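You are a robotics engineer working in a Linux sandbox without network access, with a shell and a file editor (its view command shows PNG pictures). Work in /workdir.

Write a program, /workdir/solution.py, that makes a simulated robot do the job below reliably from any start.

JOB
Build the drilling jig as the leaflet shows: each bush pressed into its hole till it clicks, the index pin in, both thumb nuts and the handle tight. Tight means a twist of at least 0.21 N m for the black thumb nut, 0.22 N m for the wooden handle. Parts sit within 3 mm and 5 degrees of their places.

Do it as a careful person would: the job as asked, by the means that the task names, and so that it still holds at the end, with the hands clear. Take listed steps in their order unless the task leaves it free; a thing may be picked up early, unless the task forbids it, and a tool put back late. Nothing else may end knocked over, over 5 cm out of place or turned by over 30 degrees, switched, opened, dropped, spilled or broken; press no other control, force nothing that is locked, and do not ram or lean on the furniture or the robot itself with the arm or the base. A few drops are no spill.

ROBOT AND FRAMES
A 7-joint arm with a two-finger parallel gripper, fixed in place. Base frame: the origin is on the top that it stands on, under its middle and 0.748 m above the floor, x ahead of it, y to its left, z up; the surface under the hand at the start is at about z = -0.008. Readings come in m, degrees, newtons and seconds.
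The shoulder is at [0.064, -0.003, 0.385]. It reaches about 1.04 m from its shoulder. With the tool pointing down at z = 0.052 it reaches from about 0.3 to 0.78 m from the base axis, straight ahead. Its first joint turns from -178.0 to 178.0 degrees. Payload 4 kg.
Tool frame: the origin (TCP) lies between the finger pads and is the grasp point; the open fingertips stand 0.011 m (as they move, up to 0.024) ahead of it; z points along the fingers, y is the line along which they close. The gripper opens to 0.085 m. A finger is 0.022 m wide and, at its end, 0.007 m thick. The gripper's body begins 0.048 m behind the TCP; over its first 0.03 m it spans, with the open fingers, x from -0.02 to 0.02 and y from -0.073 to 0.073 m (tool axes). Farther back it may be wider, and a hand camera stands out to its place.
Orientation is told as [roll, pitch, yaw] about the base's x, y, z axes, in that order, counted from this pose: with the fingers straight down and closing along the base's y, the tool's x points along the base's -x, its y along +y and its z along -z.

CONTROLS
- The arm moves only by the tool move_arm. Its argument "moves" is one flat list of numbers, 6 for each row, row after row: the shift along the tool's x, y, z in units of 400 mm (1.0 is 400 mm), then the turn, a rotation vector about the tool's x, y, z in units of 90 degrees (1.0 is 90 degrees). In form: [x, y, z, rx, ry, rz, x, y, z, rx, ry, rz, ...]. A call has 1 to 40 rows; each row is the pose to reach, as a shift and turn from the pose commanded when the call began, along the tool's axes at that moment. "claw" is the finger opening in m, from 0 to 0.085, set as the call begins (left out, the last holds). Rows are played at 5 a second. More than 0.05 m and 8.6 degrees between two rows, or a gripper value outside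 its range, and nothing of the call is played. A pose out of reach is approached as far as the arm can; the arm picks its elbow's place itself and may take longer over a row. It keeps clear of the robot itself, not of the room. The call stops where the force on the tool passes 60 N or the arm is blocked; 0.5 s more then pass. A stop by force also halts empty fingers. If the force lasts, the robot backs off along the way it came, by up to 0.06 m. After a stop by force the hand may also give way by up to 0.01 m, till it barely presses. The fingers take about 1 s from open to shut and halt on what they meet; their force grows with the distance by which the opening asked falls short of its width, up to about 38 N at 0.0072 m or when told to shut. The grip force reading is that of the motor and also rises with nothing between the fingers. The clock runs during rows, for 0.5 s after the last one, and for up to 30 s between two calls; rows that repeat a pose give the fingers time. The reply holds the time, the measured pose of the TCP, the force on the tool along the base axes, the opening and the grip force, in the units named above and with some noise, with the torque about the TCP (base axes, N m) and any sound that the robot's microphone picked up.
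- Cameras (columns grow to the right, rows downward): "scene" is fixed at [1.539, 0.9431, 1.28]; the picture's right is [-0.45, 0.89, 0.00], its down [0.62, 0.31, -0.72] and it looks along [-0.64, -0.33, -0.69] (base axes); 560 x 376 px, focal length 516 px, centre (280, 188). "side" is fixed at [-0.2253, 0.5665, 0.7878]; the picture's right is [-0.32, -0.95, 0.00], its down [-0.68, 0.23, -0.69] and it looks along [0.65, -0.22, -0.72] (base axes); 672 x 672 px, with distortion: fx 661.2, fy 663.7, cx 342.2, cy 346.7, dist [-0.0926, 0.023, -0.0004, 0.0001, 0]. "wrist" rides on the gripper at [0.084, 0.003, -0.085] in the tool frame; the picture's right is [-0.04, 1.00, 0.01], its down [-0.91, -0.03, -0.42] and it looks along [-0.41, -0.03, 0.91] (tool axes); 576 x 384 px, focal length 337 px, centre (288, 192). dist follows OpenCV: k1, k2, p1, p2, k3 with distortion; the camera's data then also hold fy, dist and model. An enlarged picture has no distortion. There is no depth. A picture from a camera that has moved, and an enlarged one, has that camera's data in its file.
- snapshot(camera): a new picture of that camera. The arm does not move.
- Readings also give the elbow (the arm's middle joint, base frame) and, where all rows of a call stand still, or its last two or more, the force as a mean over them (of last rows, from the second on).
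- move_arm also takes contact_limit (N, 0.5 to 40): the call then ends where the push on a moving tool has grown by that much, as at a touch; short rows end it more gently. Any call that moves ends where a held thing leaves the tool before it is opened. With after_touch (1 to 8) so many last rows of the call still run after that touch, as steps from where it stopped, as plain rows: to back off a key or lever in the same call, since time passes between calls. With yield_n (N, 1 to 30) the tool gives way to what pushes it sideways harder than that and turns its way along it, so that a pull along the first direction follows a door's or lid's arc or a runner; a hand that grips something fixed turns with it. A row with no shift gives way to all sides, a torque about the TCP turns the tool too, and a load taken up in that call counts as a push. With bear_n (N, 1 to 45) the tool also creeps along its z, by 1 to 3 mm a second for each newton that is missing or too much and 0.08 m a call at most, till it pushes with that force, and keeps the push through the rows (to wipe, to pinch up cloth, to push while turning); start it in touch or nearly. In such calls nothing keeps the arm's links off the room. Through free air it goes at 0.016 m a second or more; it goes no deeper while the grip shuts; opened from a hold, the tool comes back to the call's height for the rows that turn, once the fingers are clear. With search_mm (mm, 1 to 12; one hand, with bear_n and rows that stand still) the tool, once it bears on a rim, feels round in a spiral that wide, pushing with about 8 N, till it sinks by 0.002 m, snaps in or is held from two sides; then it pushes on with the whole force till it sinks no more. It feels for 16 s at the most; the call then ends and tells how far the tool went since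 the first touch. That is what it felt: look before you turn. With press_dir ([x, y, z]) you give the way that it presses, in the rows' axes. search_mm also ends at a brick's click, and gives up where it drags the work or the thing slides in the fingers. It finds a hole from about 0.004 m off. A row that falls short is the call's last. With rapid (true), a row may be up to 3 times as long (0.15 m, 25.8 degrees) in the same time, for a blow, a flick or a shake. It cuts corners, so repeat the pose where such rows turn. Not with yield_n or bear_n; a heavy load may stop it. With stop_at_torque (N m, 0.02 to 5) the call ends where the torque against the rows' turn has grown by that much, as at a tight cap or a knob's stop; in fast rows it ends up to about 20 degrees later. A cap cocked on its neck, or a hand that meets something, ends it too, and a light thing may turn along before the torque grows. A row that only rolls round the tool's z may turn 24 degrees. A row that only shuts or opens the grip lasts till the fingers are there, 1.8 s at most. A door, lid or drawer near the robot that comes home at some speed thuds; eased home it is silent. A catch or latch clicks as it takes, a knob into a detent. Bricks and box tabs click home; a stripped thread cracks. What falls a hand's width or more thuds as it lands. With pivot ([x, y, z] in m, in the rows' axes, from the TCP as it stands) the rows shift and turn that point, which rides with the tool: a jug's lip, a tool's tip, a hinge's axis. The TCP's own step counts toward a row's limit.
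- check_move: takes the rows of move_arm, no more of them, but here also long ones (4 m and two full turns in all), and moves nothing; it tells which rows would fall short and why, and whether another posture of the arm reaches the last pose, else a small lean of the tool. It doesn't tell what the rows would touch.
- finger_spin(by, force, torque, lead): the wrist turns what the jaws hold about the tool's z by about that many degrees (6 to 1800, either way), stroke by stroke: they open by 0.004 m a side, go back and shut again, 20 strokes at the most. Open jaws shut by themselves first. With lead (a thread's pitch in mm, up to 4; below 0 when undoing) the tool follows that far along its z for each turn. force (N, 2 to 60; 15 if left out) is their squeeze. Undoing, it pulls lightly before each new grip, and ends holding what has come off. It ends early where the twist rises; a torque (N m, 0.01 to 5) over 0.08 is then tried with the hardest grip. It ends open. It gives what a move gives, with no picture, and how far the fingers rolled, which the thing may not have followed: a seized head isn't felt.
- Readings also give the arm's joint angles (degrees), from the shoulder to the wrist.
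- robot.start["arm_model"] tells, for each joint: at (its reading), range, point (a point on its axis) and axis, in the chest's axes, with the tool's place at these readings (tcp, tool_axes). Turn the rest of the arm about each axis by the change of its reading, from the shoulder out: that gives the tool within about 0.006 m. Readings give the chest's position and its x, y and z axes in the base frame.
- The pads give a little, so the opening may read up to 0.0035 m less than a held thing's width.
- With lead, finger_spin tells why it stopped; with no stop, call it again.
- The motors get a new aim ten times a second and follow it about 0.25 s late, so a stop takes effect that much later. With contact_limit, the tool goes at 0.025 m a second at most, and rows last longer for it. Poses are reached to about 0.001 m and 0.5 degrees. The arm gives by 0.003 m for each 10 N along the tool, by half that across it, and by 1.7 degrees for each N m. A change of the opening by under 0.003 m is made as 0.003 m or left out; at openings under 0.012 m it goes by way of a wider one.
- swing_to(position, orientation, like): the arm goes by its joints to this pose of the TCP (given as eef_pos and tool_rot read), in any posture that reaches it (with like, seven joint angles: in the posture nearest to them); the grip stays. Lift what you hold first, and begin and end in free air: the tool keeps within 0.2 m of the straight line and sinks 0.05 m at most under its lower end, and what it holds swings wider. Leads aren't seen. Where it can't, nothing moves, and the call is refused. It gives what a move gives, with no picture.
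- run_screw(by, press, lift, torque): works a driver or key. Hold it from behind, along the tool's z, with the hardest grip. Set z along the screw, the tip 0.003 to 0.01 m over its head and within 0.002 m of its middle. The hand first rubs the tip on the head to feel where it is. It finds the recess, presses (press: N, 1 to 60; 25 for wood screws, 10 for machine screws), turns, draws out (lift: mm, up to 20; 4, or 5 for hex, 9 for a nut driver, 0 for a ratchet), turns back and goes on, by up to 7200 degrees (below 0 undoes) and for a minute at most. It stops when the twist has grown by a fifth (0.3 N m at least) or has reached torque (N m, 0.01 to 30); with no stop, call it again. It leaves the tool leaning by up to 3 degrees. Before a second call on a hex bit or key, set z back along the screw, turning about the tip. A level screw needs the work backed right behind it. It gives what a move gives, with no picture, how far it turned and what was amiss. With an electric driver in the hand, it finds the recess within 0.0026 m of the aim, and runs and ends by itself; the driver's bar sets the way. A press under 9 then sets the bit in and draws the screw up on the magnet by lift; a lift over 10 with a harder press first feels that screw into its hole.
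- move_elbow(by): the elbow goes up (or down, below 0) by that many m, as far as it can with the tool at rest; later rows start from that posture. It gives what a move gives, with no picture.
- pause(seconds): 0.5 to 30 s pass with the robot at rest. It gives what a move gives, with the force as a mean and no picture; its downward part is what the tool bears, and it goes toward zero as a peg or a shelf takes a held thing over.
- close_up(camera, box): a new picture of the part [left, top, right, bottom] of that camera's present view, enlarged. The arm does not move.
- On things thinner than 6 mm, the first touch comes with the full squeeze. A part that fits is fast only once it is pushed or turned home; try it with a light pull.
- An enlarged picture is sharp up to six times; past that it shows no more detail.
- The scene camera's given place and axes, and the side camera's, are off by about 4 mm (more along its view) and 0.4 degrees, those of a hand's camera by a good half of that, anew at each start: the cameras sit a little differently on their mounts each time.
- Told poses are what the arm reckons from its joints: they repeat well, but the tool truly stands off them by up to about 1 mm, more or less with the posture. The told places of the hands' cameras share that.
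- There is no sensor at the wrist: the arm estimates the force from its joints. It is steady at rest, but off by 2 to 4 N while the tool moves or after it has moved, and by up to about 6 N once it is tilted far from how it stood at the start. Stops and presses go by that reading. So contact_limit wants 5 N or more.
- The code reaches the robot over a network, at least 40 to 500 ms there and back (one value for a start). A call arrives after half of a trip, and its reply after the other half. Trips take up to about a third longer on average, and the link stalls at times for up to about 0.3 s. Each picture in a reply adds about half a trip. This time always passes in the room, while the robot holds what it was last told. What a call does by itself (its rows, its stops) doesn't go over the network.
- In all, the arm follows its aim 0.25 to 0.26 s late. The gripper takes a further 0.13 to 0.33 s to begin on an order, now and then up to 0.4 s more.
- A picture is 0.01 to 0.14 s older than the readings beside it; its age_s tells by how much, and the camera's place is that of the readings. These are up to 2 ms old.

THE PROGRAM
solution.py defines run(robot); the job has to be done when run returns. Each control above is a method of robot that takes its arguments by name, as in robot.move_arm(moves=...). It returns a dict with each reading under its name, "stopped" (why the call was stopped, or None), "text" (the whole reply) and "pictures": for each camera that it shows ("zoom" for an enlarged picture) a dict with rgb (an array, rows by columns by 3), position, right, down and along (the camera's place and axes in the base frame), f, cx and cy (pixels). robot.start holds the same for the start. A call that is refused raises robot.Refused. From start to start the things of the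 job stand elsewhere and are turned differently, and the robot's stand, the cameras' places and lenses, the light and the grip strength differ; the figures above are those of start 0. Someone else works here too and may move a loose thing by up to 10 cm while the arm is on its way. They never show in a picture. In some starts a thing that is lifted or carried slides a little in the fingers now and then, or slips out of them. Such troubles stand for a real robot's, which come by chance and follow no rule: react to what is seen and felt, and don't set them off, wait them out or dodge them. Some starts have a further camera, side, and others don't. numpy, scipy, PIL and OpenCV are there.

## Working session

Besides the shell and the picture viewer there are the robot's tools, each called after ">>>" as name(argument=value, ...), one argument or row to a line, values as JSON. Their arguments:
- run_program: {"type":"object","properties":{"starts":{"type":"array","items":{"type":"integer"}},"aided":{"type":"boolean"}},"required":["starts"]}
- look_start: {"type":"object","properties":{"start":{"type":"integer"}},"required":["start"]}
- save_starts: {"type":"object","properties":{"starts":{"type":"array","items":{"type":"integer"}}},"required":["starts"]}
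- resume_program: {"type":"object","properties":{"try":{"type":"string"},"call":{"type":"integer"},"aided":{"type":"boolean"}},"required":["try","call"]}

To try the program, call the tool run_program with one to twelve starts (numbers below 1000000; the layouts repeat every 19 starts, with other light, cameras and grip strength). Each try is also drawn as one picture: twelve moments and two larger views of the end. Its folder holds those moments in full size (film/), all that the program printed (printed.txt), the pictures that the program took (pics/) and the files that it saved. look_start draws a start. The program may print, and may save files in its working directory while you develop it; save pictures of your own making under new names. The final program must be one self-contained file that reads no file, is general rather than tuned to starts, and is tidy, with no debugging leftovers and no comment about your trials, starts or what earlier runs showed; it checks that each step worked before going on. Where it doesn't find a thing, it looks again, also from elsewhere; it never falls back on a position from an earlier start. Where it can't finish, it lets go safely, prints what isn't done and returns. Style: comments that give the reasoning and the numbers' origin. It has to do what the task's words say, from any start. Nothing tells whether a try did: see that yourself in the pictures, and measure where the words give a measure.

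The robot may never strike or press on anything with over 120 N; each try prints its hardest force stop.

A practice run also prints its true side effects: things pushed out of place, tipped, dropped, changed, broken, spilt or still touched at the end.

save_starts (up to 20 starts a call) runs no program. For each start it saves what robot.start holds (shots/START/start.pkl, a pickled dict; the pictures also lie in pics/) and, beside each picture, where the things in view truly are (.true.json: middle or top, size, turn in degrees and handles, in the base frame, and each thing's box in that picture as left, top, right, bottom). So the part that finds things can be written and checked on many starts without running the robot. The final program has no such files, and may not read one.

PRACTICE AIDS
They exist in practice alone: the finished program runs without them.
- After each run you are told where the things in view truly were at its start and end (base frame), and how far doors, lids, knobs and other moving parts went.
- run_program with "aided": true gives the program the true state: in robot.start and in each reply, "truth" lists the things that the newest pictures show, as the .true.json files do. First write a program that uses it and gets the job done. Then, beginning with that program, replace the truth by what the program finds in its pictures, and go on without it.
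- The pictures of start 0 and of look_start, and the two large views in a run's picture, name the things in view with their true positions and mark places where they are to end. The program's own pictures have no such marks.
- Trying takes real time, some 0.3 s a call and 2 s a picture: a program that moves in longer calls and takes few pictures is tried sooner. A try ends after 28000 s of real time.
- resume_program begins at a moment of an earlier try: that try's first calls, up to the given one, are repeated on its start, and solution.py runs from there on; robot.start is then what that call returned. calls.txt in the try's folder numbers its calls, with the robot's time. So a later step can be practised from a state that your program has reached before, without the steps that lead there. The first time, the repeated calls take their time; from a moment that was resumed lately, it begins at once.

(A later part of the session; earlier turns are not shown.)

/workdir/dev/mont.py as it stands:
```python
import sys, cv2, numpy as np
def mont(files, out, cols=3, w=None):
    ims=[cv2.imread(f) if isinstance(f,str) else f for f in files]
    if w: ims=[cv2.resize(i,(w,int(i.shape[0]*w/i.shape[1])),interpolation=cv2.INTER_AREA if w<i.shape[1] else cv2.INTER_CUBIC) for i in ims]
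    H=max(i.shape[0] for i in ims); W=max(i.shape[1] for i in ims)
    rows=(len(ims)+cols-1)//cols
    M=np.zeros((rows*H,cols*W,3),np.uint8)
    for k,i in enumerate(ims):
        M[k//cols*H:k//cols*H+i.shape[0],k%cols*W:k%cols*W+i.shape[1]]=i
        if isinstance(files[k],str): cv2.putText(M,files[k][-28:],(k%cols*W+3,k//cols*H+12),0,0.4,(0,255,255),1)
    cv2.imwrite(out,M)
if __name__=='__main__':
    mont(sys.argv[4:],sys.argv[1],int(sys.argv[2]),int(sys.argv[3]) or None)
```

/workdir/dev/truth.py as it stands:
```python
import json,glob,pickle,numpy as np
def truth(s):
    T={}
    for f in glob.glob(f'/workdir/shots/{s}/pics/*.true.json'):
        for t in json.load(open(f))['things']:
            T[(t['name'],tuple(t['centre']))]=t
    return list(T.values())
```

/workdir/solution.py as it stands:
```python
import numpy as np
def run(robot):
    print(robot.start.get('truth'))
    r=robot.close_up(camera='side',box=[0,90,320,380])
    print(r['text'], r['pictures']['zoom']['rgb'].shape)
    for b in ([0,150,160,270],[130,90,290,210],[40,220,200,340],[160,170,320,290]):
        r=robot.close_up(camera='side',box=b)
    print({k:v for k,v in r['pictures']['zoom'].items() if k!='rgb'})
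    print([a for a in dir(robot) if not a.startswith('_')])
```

View /workdir/view/a.png

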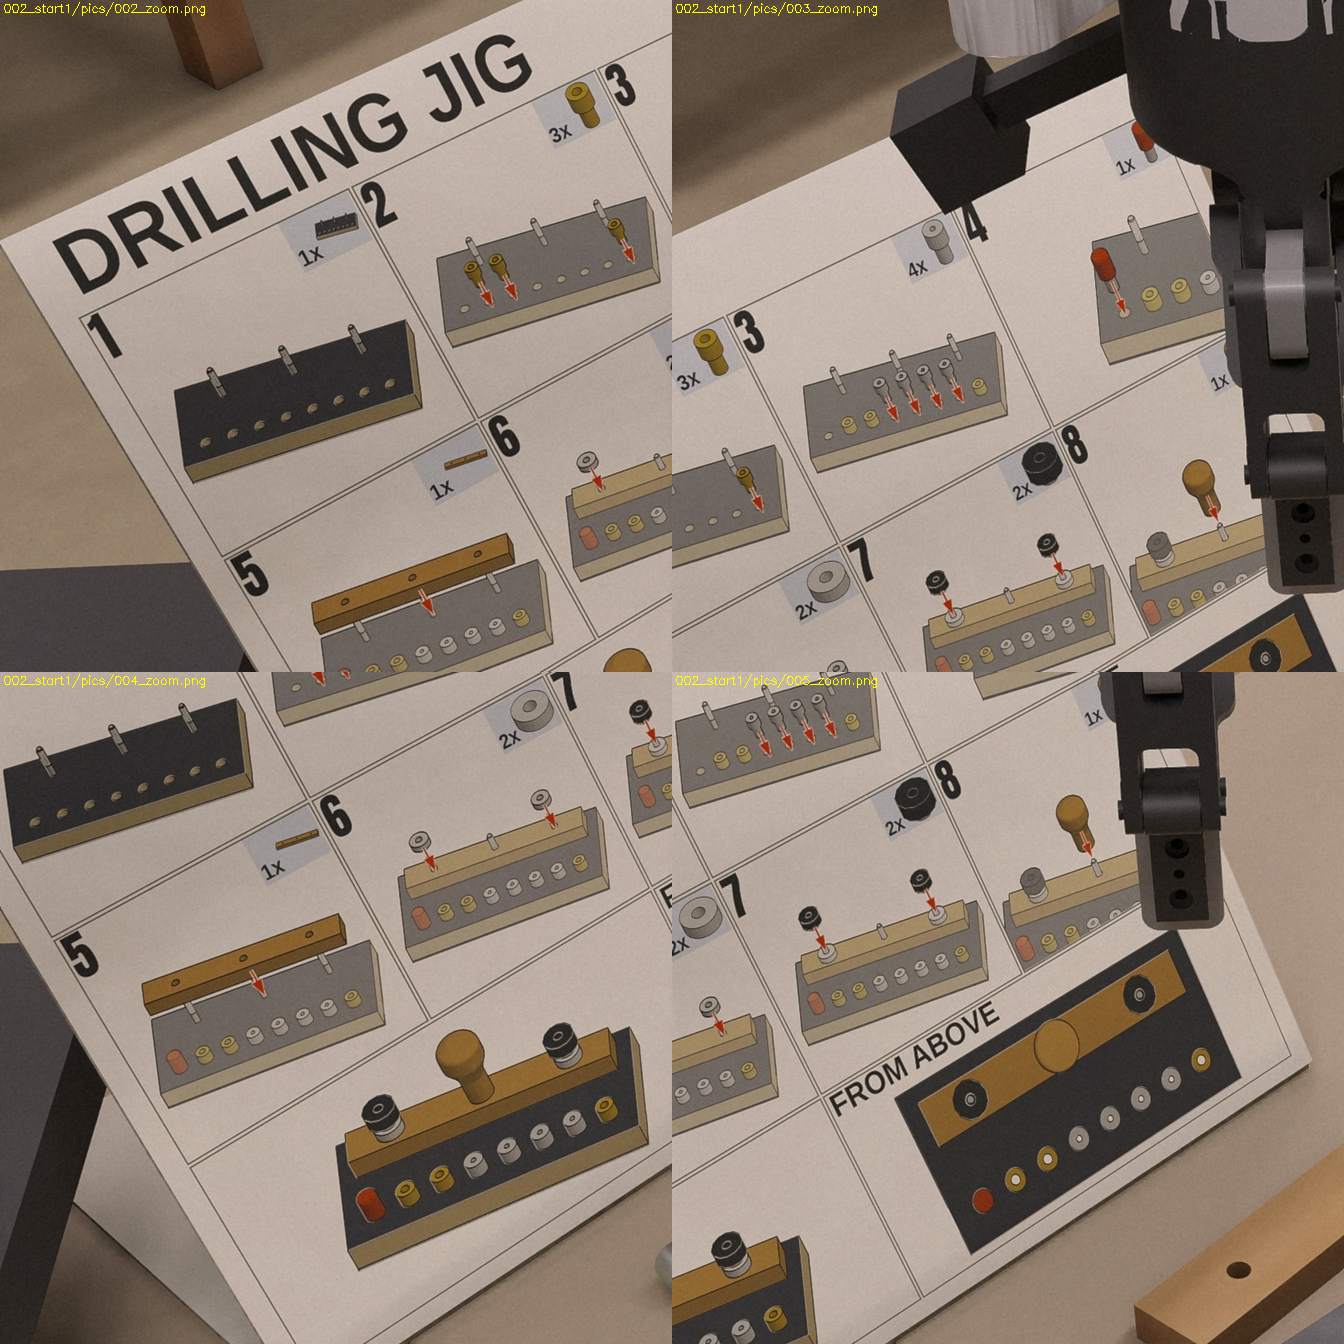

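>>> save_starts(
  starts=[19,38,57,31,50,69,24,43,23,42,20,39,1000,1001,1002,1003,1004,1005,1006,1007],
)

```text
shots/19: start.pkl, pics/000_scene.true.json, pics/000_wrist.true.json, pics/000_side.true.json
shots/38: start.pkl, pics/000_scene.true.json, pics/000_wrist.true.json, pics/000_side.true.json
shots/57: start.pkl, pics/000_scene.true.json, pics/000_wrist.true.json, pics/000_side.true.json
shots/31: start.pkl, pics/000_scene.true.json, pics/000_wrist.true.json, pics/000_side.true.json
shots/50: start.pkl, pics/000_scene.true.json, pics/000_wrist.true.json, pics/000_side.true.json
shots/69: start.pkl, pics/000_scene.true.json, pics/000_wrist.true.json, pics/000_side.true.json
shots/24: start.pkl, pics/000_scene.true.json, pics/000_wrist.true.json, pics/000_side.true.json
shots/43: start.pkl, pics/000_scene.true.json, pics/000_wrist.true.json, pics/000_side.true.json
shots/23: start.pkl, pics/000_scene.true.json, pics/000_wrist.true.json, pics/000_side.true.json
shots/42: start.pkl, pics/000_scene.true.json, pics/000_wrist.true.json, pics/000_side.true.json
shots/20: start.pkl, pics/000_scene.true.json, pics/000_wrist.true.json, pics/000_side.true.json
shots/39: start.pkl, pics/000_scene.true.json, pics/000_wrist.true.json, pics/000_side.true.json
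shots/1000: start.pkl, pics/000_scene.true.json, pics/000_wrist.true.json, pics/000_side.true.json
shots/1001: start.pkl, pics/000_scene.true.json, pics/000_wrist.true.json, pics/000_side.true.json
shots/1002: start.pkl, pics/000_scene.true.json, pics/000_wrist.true.json, pics/000_side.true.json
shots/1003: start.pkl, pics/000_scene.true.json, pics/000_wrist.true.json, pics/000_side.true.json
shots/1004: start.pkl, pics/000_scene.true.json, pics/000_wrist.true.json, pics/000_side.true.json
shots/1005: start.pkl, pics/000_scene.true.json, pics/000_wrist.true.json, pics/000_side.true.json
shots/1006: start.pkl, pics/000_scene.true.json, pics/000_wrist.true.json, pics/000_side.true.json
start 1007: the simulator could not run this start; take another
```

```bash
cd /workdir; cat > dev/plan_view.py <<'E'
import sys; sys.path.insert(0,'/workdir/dev')
from truth import *
from mont import mont
import cv2
col={'jig':(90,90,90),'red':(0,0,255),'bee':(60,130,200),'alu':(200,150,150),'gol':(0,190,220),'sil':(150,150,150),'bla':(0,0,0),'woo':(30,90,160),'dri':(100,180,220),'lea':(0,160,0)}
def pv(s):
    im=np.full((400,330,3),255,np.uint8)
    P=lambda x,y:(int(80+x*220),int(200-y*220))
    for r in (.25,.72): cv2.circle(im,P(.06,0),int(r*220),(220,200,200),1)
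    cv2.circle(im,P(0,0),22,(0,0,0),1)
    for t in truth(s):
        a=np.radians(t['yaw']);R=np.array([[np.cos(a),-np.sin(a)],[np.sin(a),np.cos(a)]])
        c=np.array([[1,1],[1,-1],[-1,-1],[-1,1]])*np.array(t['size'][:2])/2@R.T+t['centre'][:2]
        k=t['name'][:3]
        pts=np.array([P(*p) for p in c])
        cv2.polylines(im,[pts],True,col[k],2) if k in('jig','lea','dri') else cv2.fillPoly(im,[pts],col[k])
        if k=='jig':
            for x in(-.09,0,.09): cv2.circle(im,P(*(R@[x,.03]+t['centre'][:2])),2,(0,0,0),-1)
    cv2.putText(im,f'{s} ({s%19})',(5,20),0,.6,(0,0,0),2)
    cv2.rectangle(im,(0,0),(329,399),(0,0,0))
    return im
if __name__=='__main__':
    mont([pv(int(s)) for s in sys.argv[1:]],'/workdir/view/a.png',6)
E
python3 dev/plan_view.py 0 19 38 57 4 23 42 12 31 50 69 1000 5 24 43 1 20 39 3 14 11 8 2 9; ls shots/*/pics/*side.png | wc -l;  ls shots | wc -l
```

```text
38
38
```

View /workdir/view/a.png

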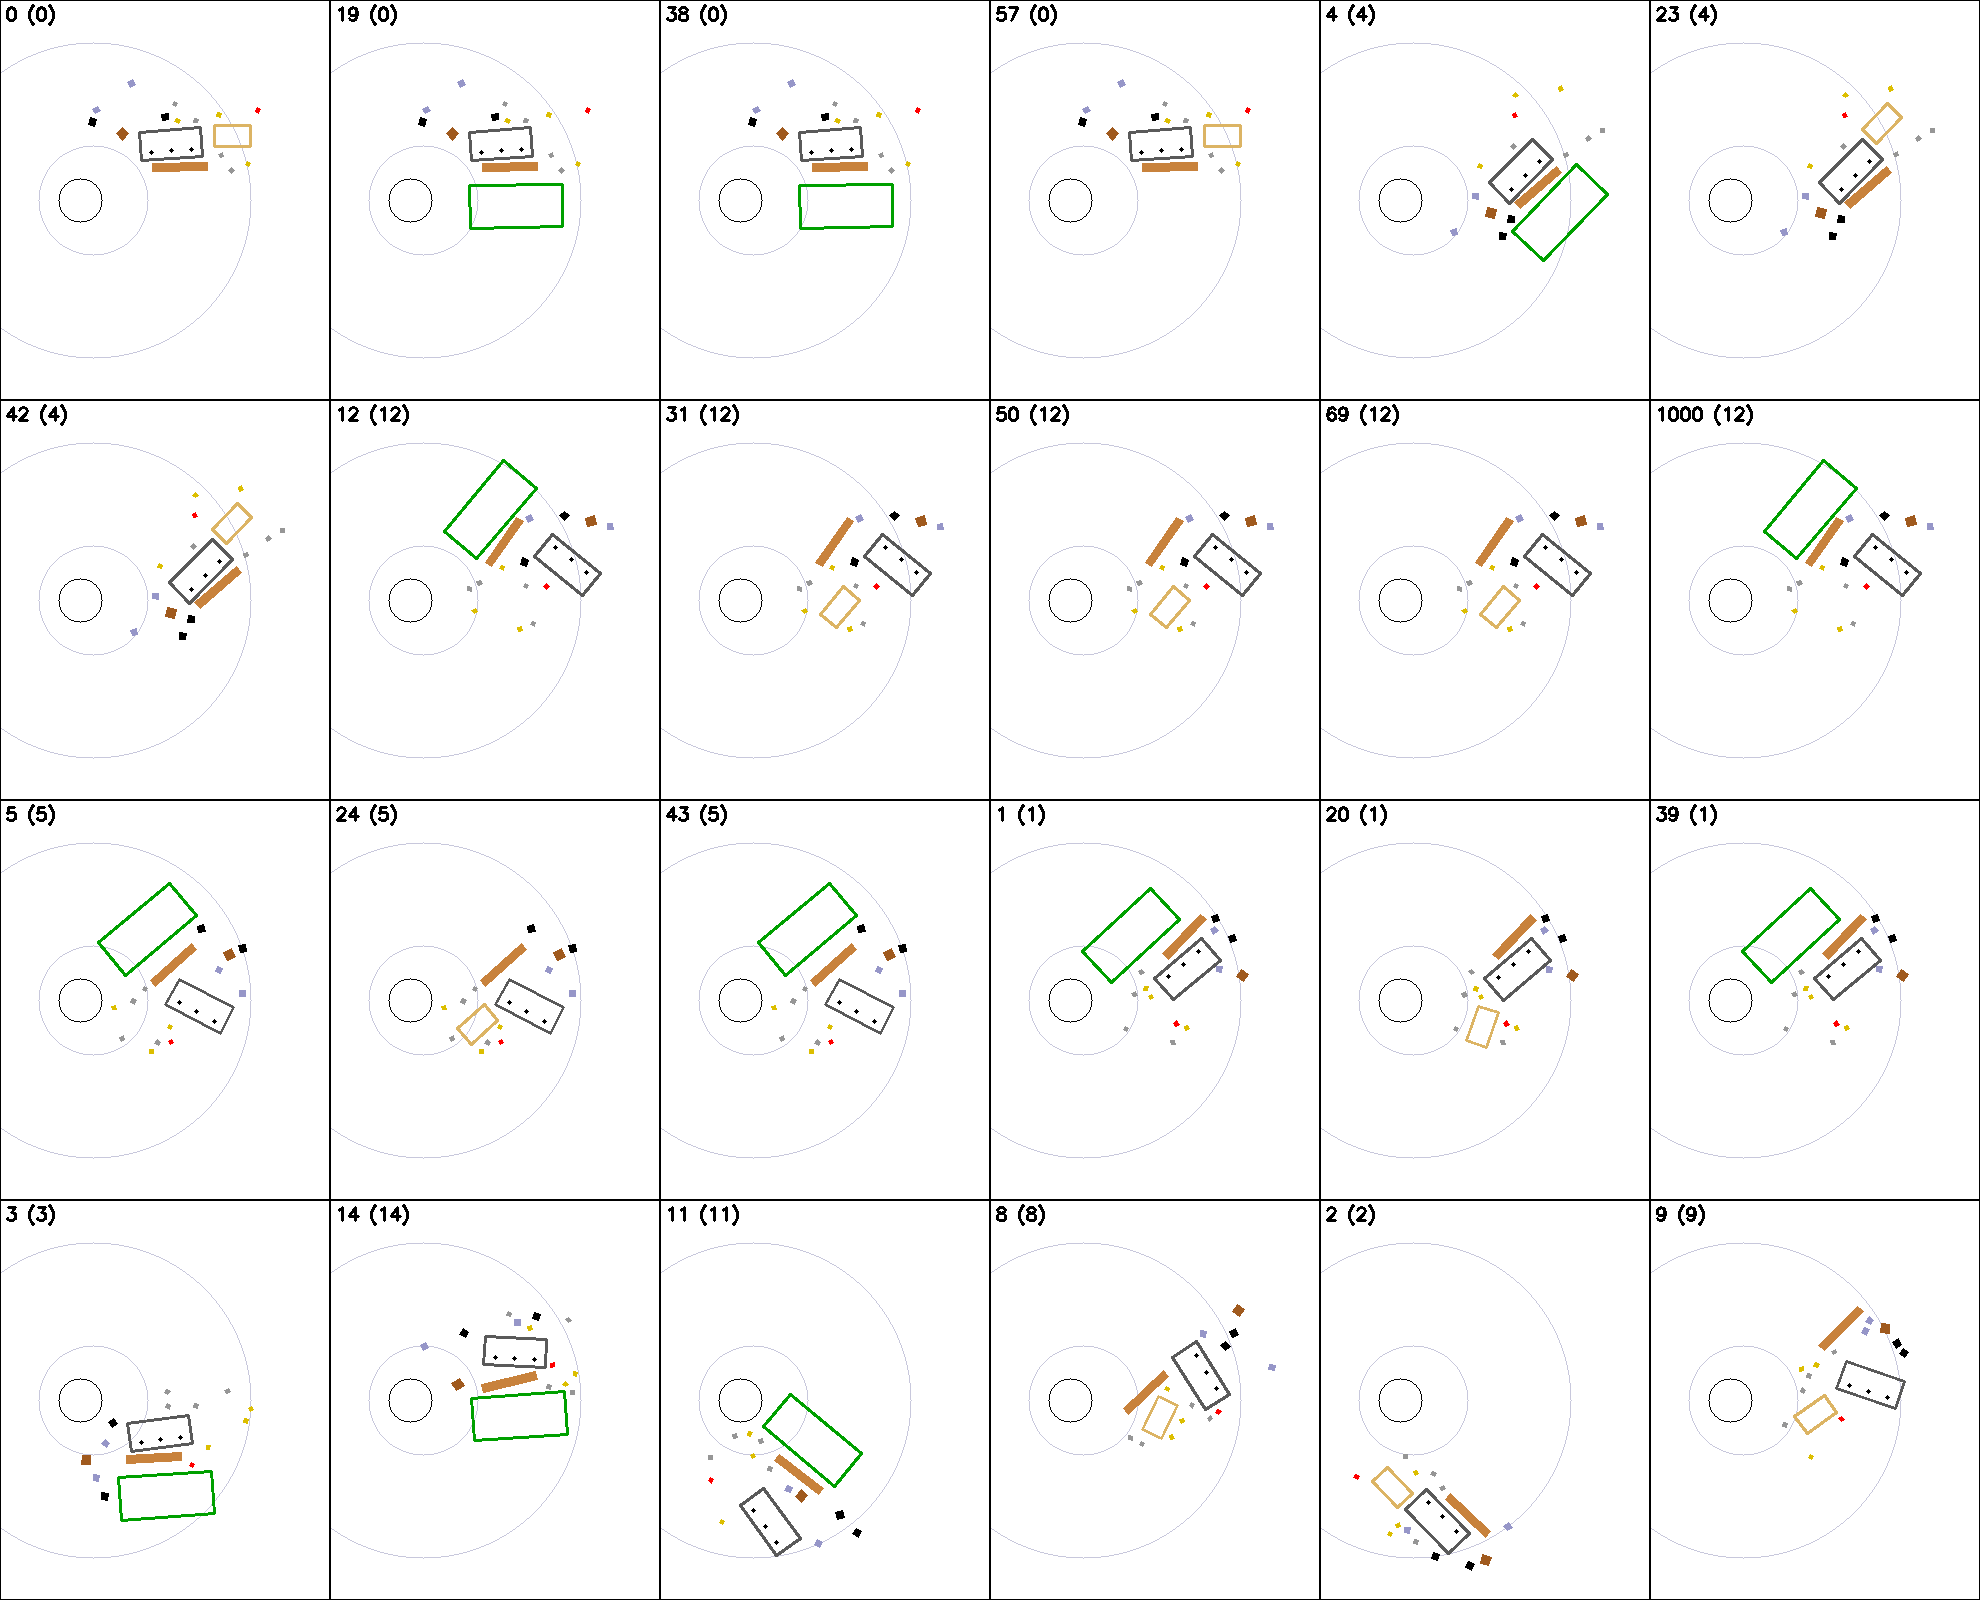

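```bash
cd /workdir; cat > dev/base0.py <<'E'
import numpy as np, cv2, pickle, time
from scipy.spatial.transform import Rotation as Rot
R0=np.diag([-1.,1,-1])
def rotm(rpy): return Rot.from_euler('xyz',rpy,degrees=True).as_matrix()@R0
def rpy(R): return Rot.from_matrix(R@R0).as_euler('xyz',degrees=True)
def rv(v): return Rot.from_rotvec(np.radians(v)).as_matrix()
A=np.array
LOG=[]
class Arm:
    def __init__(s,robot):
        s.r=robot; s.last=robot.start; s.sync()
    def sync(s): s.p=A(s.last['eef_pos']); s.R=rotm(s.last['tool_rot'])
    def show(s,tag=''):
        l=s.last
        print(tag,'t',l['t'],'p',l['eef_pos'],'cmd',np.round(s.p,4),'rot',l['tool_rot'],'F',l['contact_force'],'T',l['ft_torque'],'w',l['gripper_width'],l['grip_force'],'stop',l['stopped'],{k:v for k,v in l.items() if k not in('t','eef_pos','tool_rot','contact_force','ft_torque','gripper_width','grip_force','stopped','text','pictures','truth','joint angles','elbow','chest position','chest axes','arm_model')})
    def move(s,p=None,R=None,step=0.04,astep=8,hold=0,**kw):
        p=s.p if p is None else A(p,float); R=s.R if R is None else R
        while True:
            d=s.R.T@(p-s.p); w=np.degrees(Rot.from_matrix(s.R.T@R).as_rotvec())
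            n=max(1,int(np.ceil(max(np.linalg.norm(d)/step,np.linalg.norm(w)/astep))))
            m=min(n,40-hold)
            rows=[np.r_[d/0.4,w/90]*(k+1)/n for k in range(m)]
            rows+=[rows[-1]]*hold
            s.last=s.r.move_arm(moves=[float(x) for x in np.ravel(rows)],**kw)
            if s.last['stopped'] or 'bear_n' in kw or 'yield_n' in kw: s.sync(); return s.last
            s.p=s.p+s.R@d*m/n; s.R=s.R@rv(w*m/n)
            if m==n: return s.last
    def claw(s,w): return s.move(claw=w)
    def snap(s,cam='wrist',tag=''):
        r=s.r.snapshot(camera=cam); p=r['pictures'][cam]; LOG.append((tag,cam,dict(p),{k:v for k,v in r.items() if k!='pictures'})); return p
    def zoom(s,box,cam='wrist',tag=''):
        r=s.r.close_up(camera=cam,box=[int(b) for b in box]); p=r['pictures']['zoom']; LOG.append((tag,cam+'z',dict(p),{k:v for k,v in r.items() if k!='pictures'})); return p
def proj(c,X):
    d=A(X,float)-c['position']; z=d@c['along']
    x=d@c['right']/z; y=d@c['down']/z
    if 'dist' in c:
        r2=x*x+y*y; k=1+c['dist'][0]*r2+c['dist'][1]*r2*r2; x=x*k;y=y*k
    return np.stack([c['cx']+c['f']*x,c['cy']+c.get('fy',c['f'])*y],-1)
def dump(): pickle.dump(LOG,open('log.pkl','wb'))
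E
cat dev/base0.py > solution.py; cat >> solution.py <<'E'
def run(robot):
    a=Arm(robot)
    T=robot.start['truth']
    t0=time.time()
    r=a.move([0.46,-0.05,0.25]); print(r['text'],list(r['pictures']),list(r),time.time()-t0)
    side=robot.start['pictures']['side']
    # hand as seen by side cam, tool z perpendicular to the view
    for R in (rv([40,0,0])@R0, rv([40,0,0])@rv([0,0,90])@R0):
        a.move([0.46,-0.05,0.25],rv([-80,0,0])@R); a.show()
        for w,h in((0.085,110),(0.018,110)):
            a.claw(w); a.show()
            u=proj(side,a.p-a.R[:,2]*0.1); a.zoom([u[0]-150,max(0,u[1]-150),u[0]+150,max(0,u[1]-150)+300],'side')
    a.move([0.46,-0.05,0.25],R0,claw=0.085)
    c=A([0.534,0.14,0.012])
    R=rv([0,0,-50])@rv([0,24,0])@R0
    a.move(c+[0,0,0.25]-R@[0.084,0,-0.085],R); a.show()
    p=a.snap()
    a.zoom([0,50,288,242]); a.zoom([288,50,576,242]);
    for t in T:
        if t['name'][:3] in('red','woo','gol','alu','bla','bee','sil') :
            u=proj(side,t['centre']); a.zoom([u[0]-40,u[1]-40,u[0]+40,u[1]+40],'side',t['name'])
    u=proj(side,c); a.zoom([u[0]-56,u[1]-56,u[0]+56,u[1]+56],'side','plate')
    print(time.time()-t0)
    dump()
E
```

```text
(no output)
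```

>>> run_program(
  starts=[1],
  aided=true,
)

```text
start 1: the program ran to its end; ended at 33 s after 31 calls; force stops 0; side effects: none; picture: runs/004_start1/film.png
truly, at the start (base frame, m): jig plate middle [0.534, 0.14, 0.025], turned 40.0 degrees; red index pin middle [0.483, -0.107, 0.014], turned -146.0 degrees; beech fence middle [0.521, 0.287, 0.003], turned 46.0 degrees; aluminium spacer middle [0.656, 0.317, -0.002], turned 129.0 degrees; aluminium spacer middle [0.679, 0.139, -0.002], turned -8.0 degrees; gold drill bush middle [0.368, 0.013, 0.003], turned -138.0 degrees; gold drill bush middle [0.345, 0.052, 0.003], turned 169.0 degrees; silver drill bush middle [0.293, 0.026, 0.003], turned 118.0 degrees; silver drill bush middle [0.255, -0.131, 0.003], turned -28.0 degrees; silver drill bush middle [0.468, -0.193, 0.003], turned -173.0 degrees; silver drill bush middle [0.324, 0.127, 0.003], turned -55.0 degrees; gold drill bush middle [0.53, -0.126, 0.003], turned -161.0 degrees; black thumb nut middle [0.739, 0.28, 0.003], turned 24.0 degrees; black thumb nut middle [0.661, 0.37, 0.003], turned 109.0 degrees; wooden handle middle [0.784, 0.11, 0.012], turned -37.0 degrees; leaflet middle [0.277, 0.292, 0.127], turned 43.0 degrees
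truly, at the end (base frame, m): jig plate middle [0.534, 0.14, 0.025], turned 40.0 degrees; red index pin middle [0.483, -0.107, 0.014], turned -146.0 degrees; beech fence middle [0.521, 0.287, 0.003], turned 46.0 degrees; aluminium spacer middle [0.656, 0.317, -0.002], turned 129.0 degrees; aluminium spacer middle [0.679, 0.139, -0.002], turned -8.0 degrees; gold drill bush middle [0.368, 0.013, 0.003], turned -138.0 degrees; gold drill bush middle [0.345, 0.052, 0.003], turned 169.0 degrees; silver drill bush middle [0.293, 0.026, 0.003], turned 118.0 degrees; silver drill bush middle [0.255, -0.131, 0.003], turned -28.0 degrees; silver drill bush middle [0.468, -0.193, 0.003], turned -173.0 degrees; silver drill bush middle [0.324, 0.127, 0.003], turned -55.0 degrees; gold drill bush middle [0.53, -0.126, 0.003], turned -161.0 degrees; black thumb nut middle [0.739, 0.28, 0.003], turned 24.0 degrees; black thumb nut middle [0.661, 0.37, 0.003], turned 109.0 degrees; wooden handle middle [0.784, 0.11, 0.012], turned -37.0 degrees; drilled block middle [0.375, -0.121, 0.005], turned 71.0 degrees
t: 1.7
eef_pos: [0.4603, -0.0503, 0.25]
tool_rot: [0.1, 0.0, -0.1]
contact_force: [-2.3, -1.1, -0.4]
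ft_torque: [0.13, -0.37, -0.08]
gripper_width: 0.0851
grip_force: 0.1
joint angles: [-43.9, 35.2, -54.6, 106.9, 34.4, 56.0, 154.0]
elbow: [0.2258, -0.1709, 0.7321]
joints allow a turn about the tool's z of: [360.0, -50.0]
chest position: [-0.0, -0.0, 0.3848]
chest axes: [[1.0, -0.0001, 0.0], [0.0001, 1.0, 0.0], [0.0, 0.0, 1.0]] [] ['stopped', 'text', 't', 'eef_pos', 'tool_rot', 'contact_force', 'ft_torque', 'gripper_width', 'grip_force', 'joint angles', 'elbow', "joints allow a turn about the tool's z of", 'chest position', 'chest axes', 'truth', 'pictures'] 0.5307281017303467
 t 3.7 p [0.4601, -0.0501, 0.2503] cmd [ 0.46 -0.05  0.25] rot [-40.1, -0.1, 0.2] F [-1.0, -1.0, 1.3] T [0.69, -0.02, 0.01] w 0.0851 0.1 stop None {"joints allow a turn about the tool's z of": [360.0, -70.0]}
 t 4.8 p [0.4601, -0.0499, 0.2501] cmd [ 0.46 -0.05  0.25] rot [-40.1, -0.1, 0.2] F [-1.0, -0.9, 1.4] T [0.68, -0.01, 0.01] w 0.0851 0.1 stop None {'mean force': [-0.97, -1.0, 1.37], "joints allow a turn about the tool's z of": [360.0, -70.0]}
 t 7.4 p [0.4601, -0.0499, 0.25] cmd [ 0.46 -0.05  0.25] rot [-40.1, -0.1, 0.2] F [-1.0, -0.9, 1.4] T [0.69, -0.02, 0.0] w 0.0178 0.0 stop None {'mean force': [-0.96, -1.01, 1.39], "joints allow a turn about the tool's z of": [360.0, -70.0]}
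 t 11.3 p [0.4592, -0.0502, 0.2495] cmd [ 0.46 -0.05  0.25] rot [-11.6, 38.4, 71.9] F [-1.7, 0.0, 1.1] T [0.37, -0.08, 0.07] w 0.0178 0.2 stop None {'out of reach, approached as far as the arm can': 'row 11 (row 11: joint 6, 7 at its end (1 is at the shoulder); short by 0.001 m and 7.0 degrees)', "joints allow a turn about the tool's z of": [360.0, 0.0]}
 t 13.6 p [0.4592, -0.05, 0.2494] cmd [ 0.46 -0.05  0.25] rot [-11.7, 38.5, 71.8] F [-1.8, 0.1, 1.1] T [0.36, -0.08, 0.07] w 0.0847 0.1 stop None {'mean force': [-1.76, 0.16, 1.1], "joints allow a turn about the tool's z of": [360.0, 0.0]}
 t 16.2 p [0.4592, -0.05, 0.2493] cmd [ 0.46 -0.05  0.25] rot [-11.7, 38.5, 71.8] F [-1.7, 0.2, 1.1] T [0.35, -0.08, 0.07] w 0.0181 0.2 stop None {'mean force': [-1.75, 0.14, 1.1], "joints allow a turn about the tool's z of": [360.0, 0.0]}
 t 22.6 p [0.6028, 0.0849, 0.1692] cmd [0.5611 0.1077 0.1502] rot [8.0, 18.8, -58.0] F [-3.5, -1.4, -2.0] T [0.27, -0.59, -0.39] w 0.0851 0.1 stop None {"joints allow a turn about the tool's z of": [330.0, -100.0]}
18.31349778175354
```

```bash
cd /workdir; ls runs/004_start1/pics/*.png | tr '\n' ' '; F=($(ls runs/004_start1/pics/*.png | tail -n +4)); python3 dev/mont.py view/a.png 3 0 ${F[0]} ${F[1]} ${F[3]} ${F[@]:4:3}; python3 dev/mont.py view/b.png 4 400 ${F[@]:7:16}
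```

```text
runs/004_start1/pics/000_scene.png runs/004_start1/pics/000_side.png runs/004_start1/pics/000_wrist.png runs/004_start1/pics/004_zoom.png runs/004_start1/pics/007_zoom.png runs/004_start1/pics/011_zoom.png runs/004_start1/pics/013_zoom.png runs/004_start1/pics/018_wrist.png runs/004_start1/pics/019_zoom.png runs/004_start1/pics/020_zoom.png runs/004_start1/pics/021_zoom.png runs/004_start1/pics/022_zoom.png runs/004_start1/pics/023_zoom.png runs/004_start1/pics/024_zoom.png runs/004_start1/pics/025_zoom.png runs/004_start1/pics/026_zoom.png runs/004_start1/pics/027_zoom.png runs/004_start1/pics/029_zoom.png runs/004_start1/pics/030_zoom.png runs/004_start1/pics/031_zoom.png runs/004_start1/pics/032_zoom.png runs/004_start1/pics/033_zoom.png runs/004_start1/pics/034_zoom.png runs/004_start1/pics/035_zoom.png runs/004_start1/pics/036_zoom.png 
```

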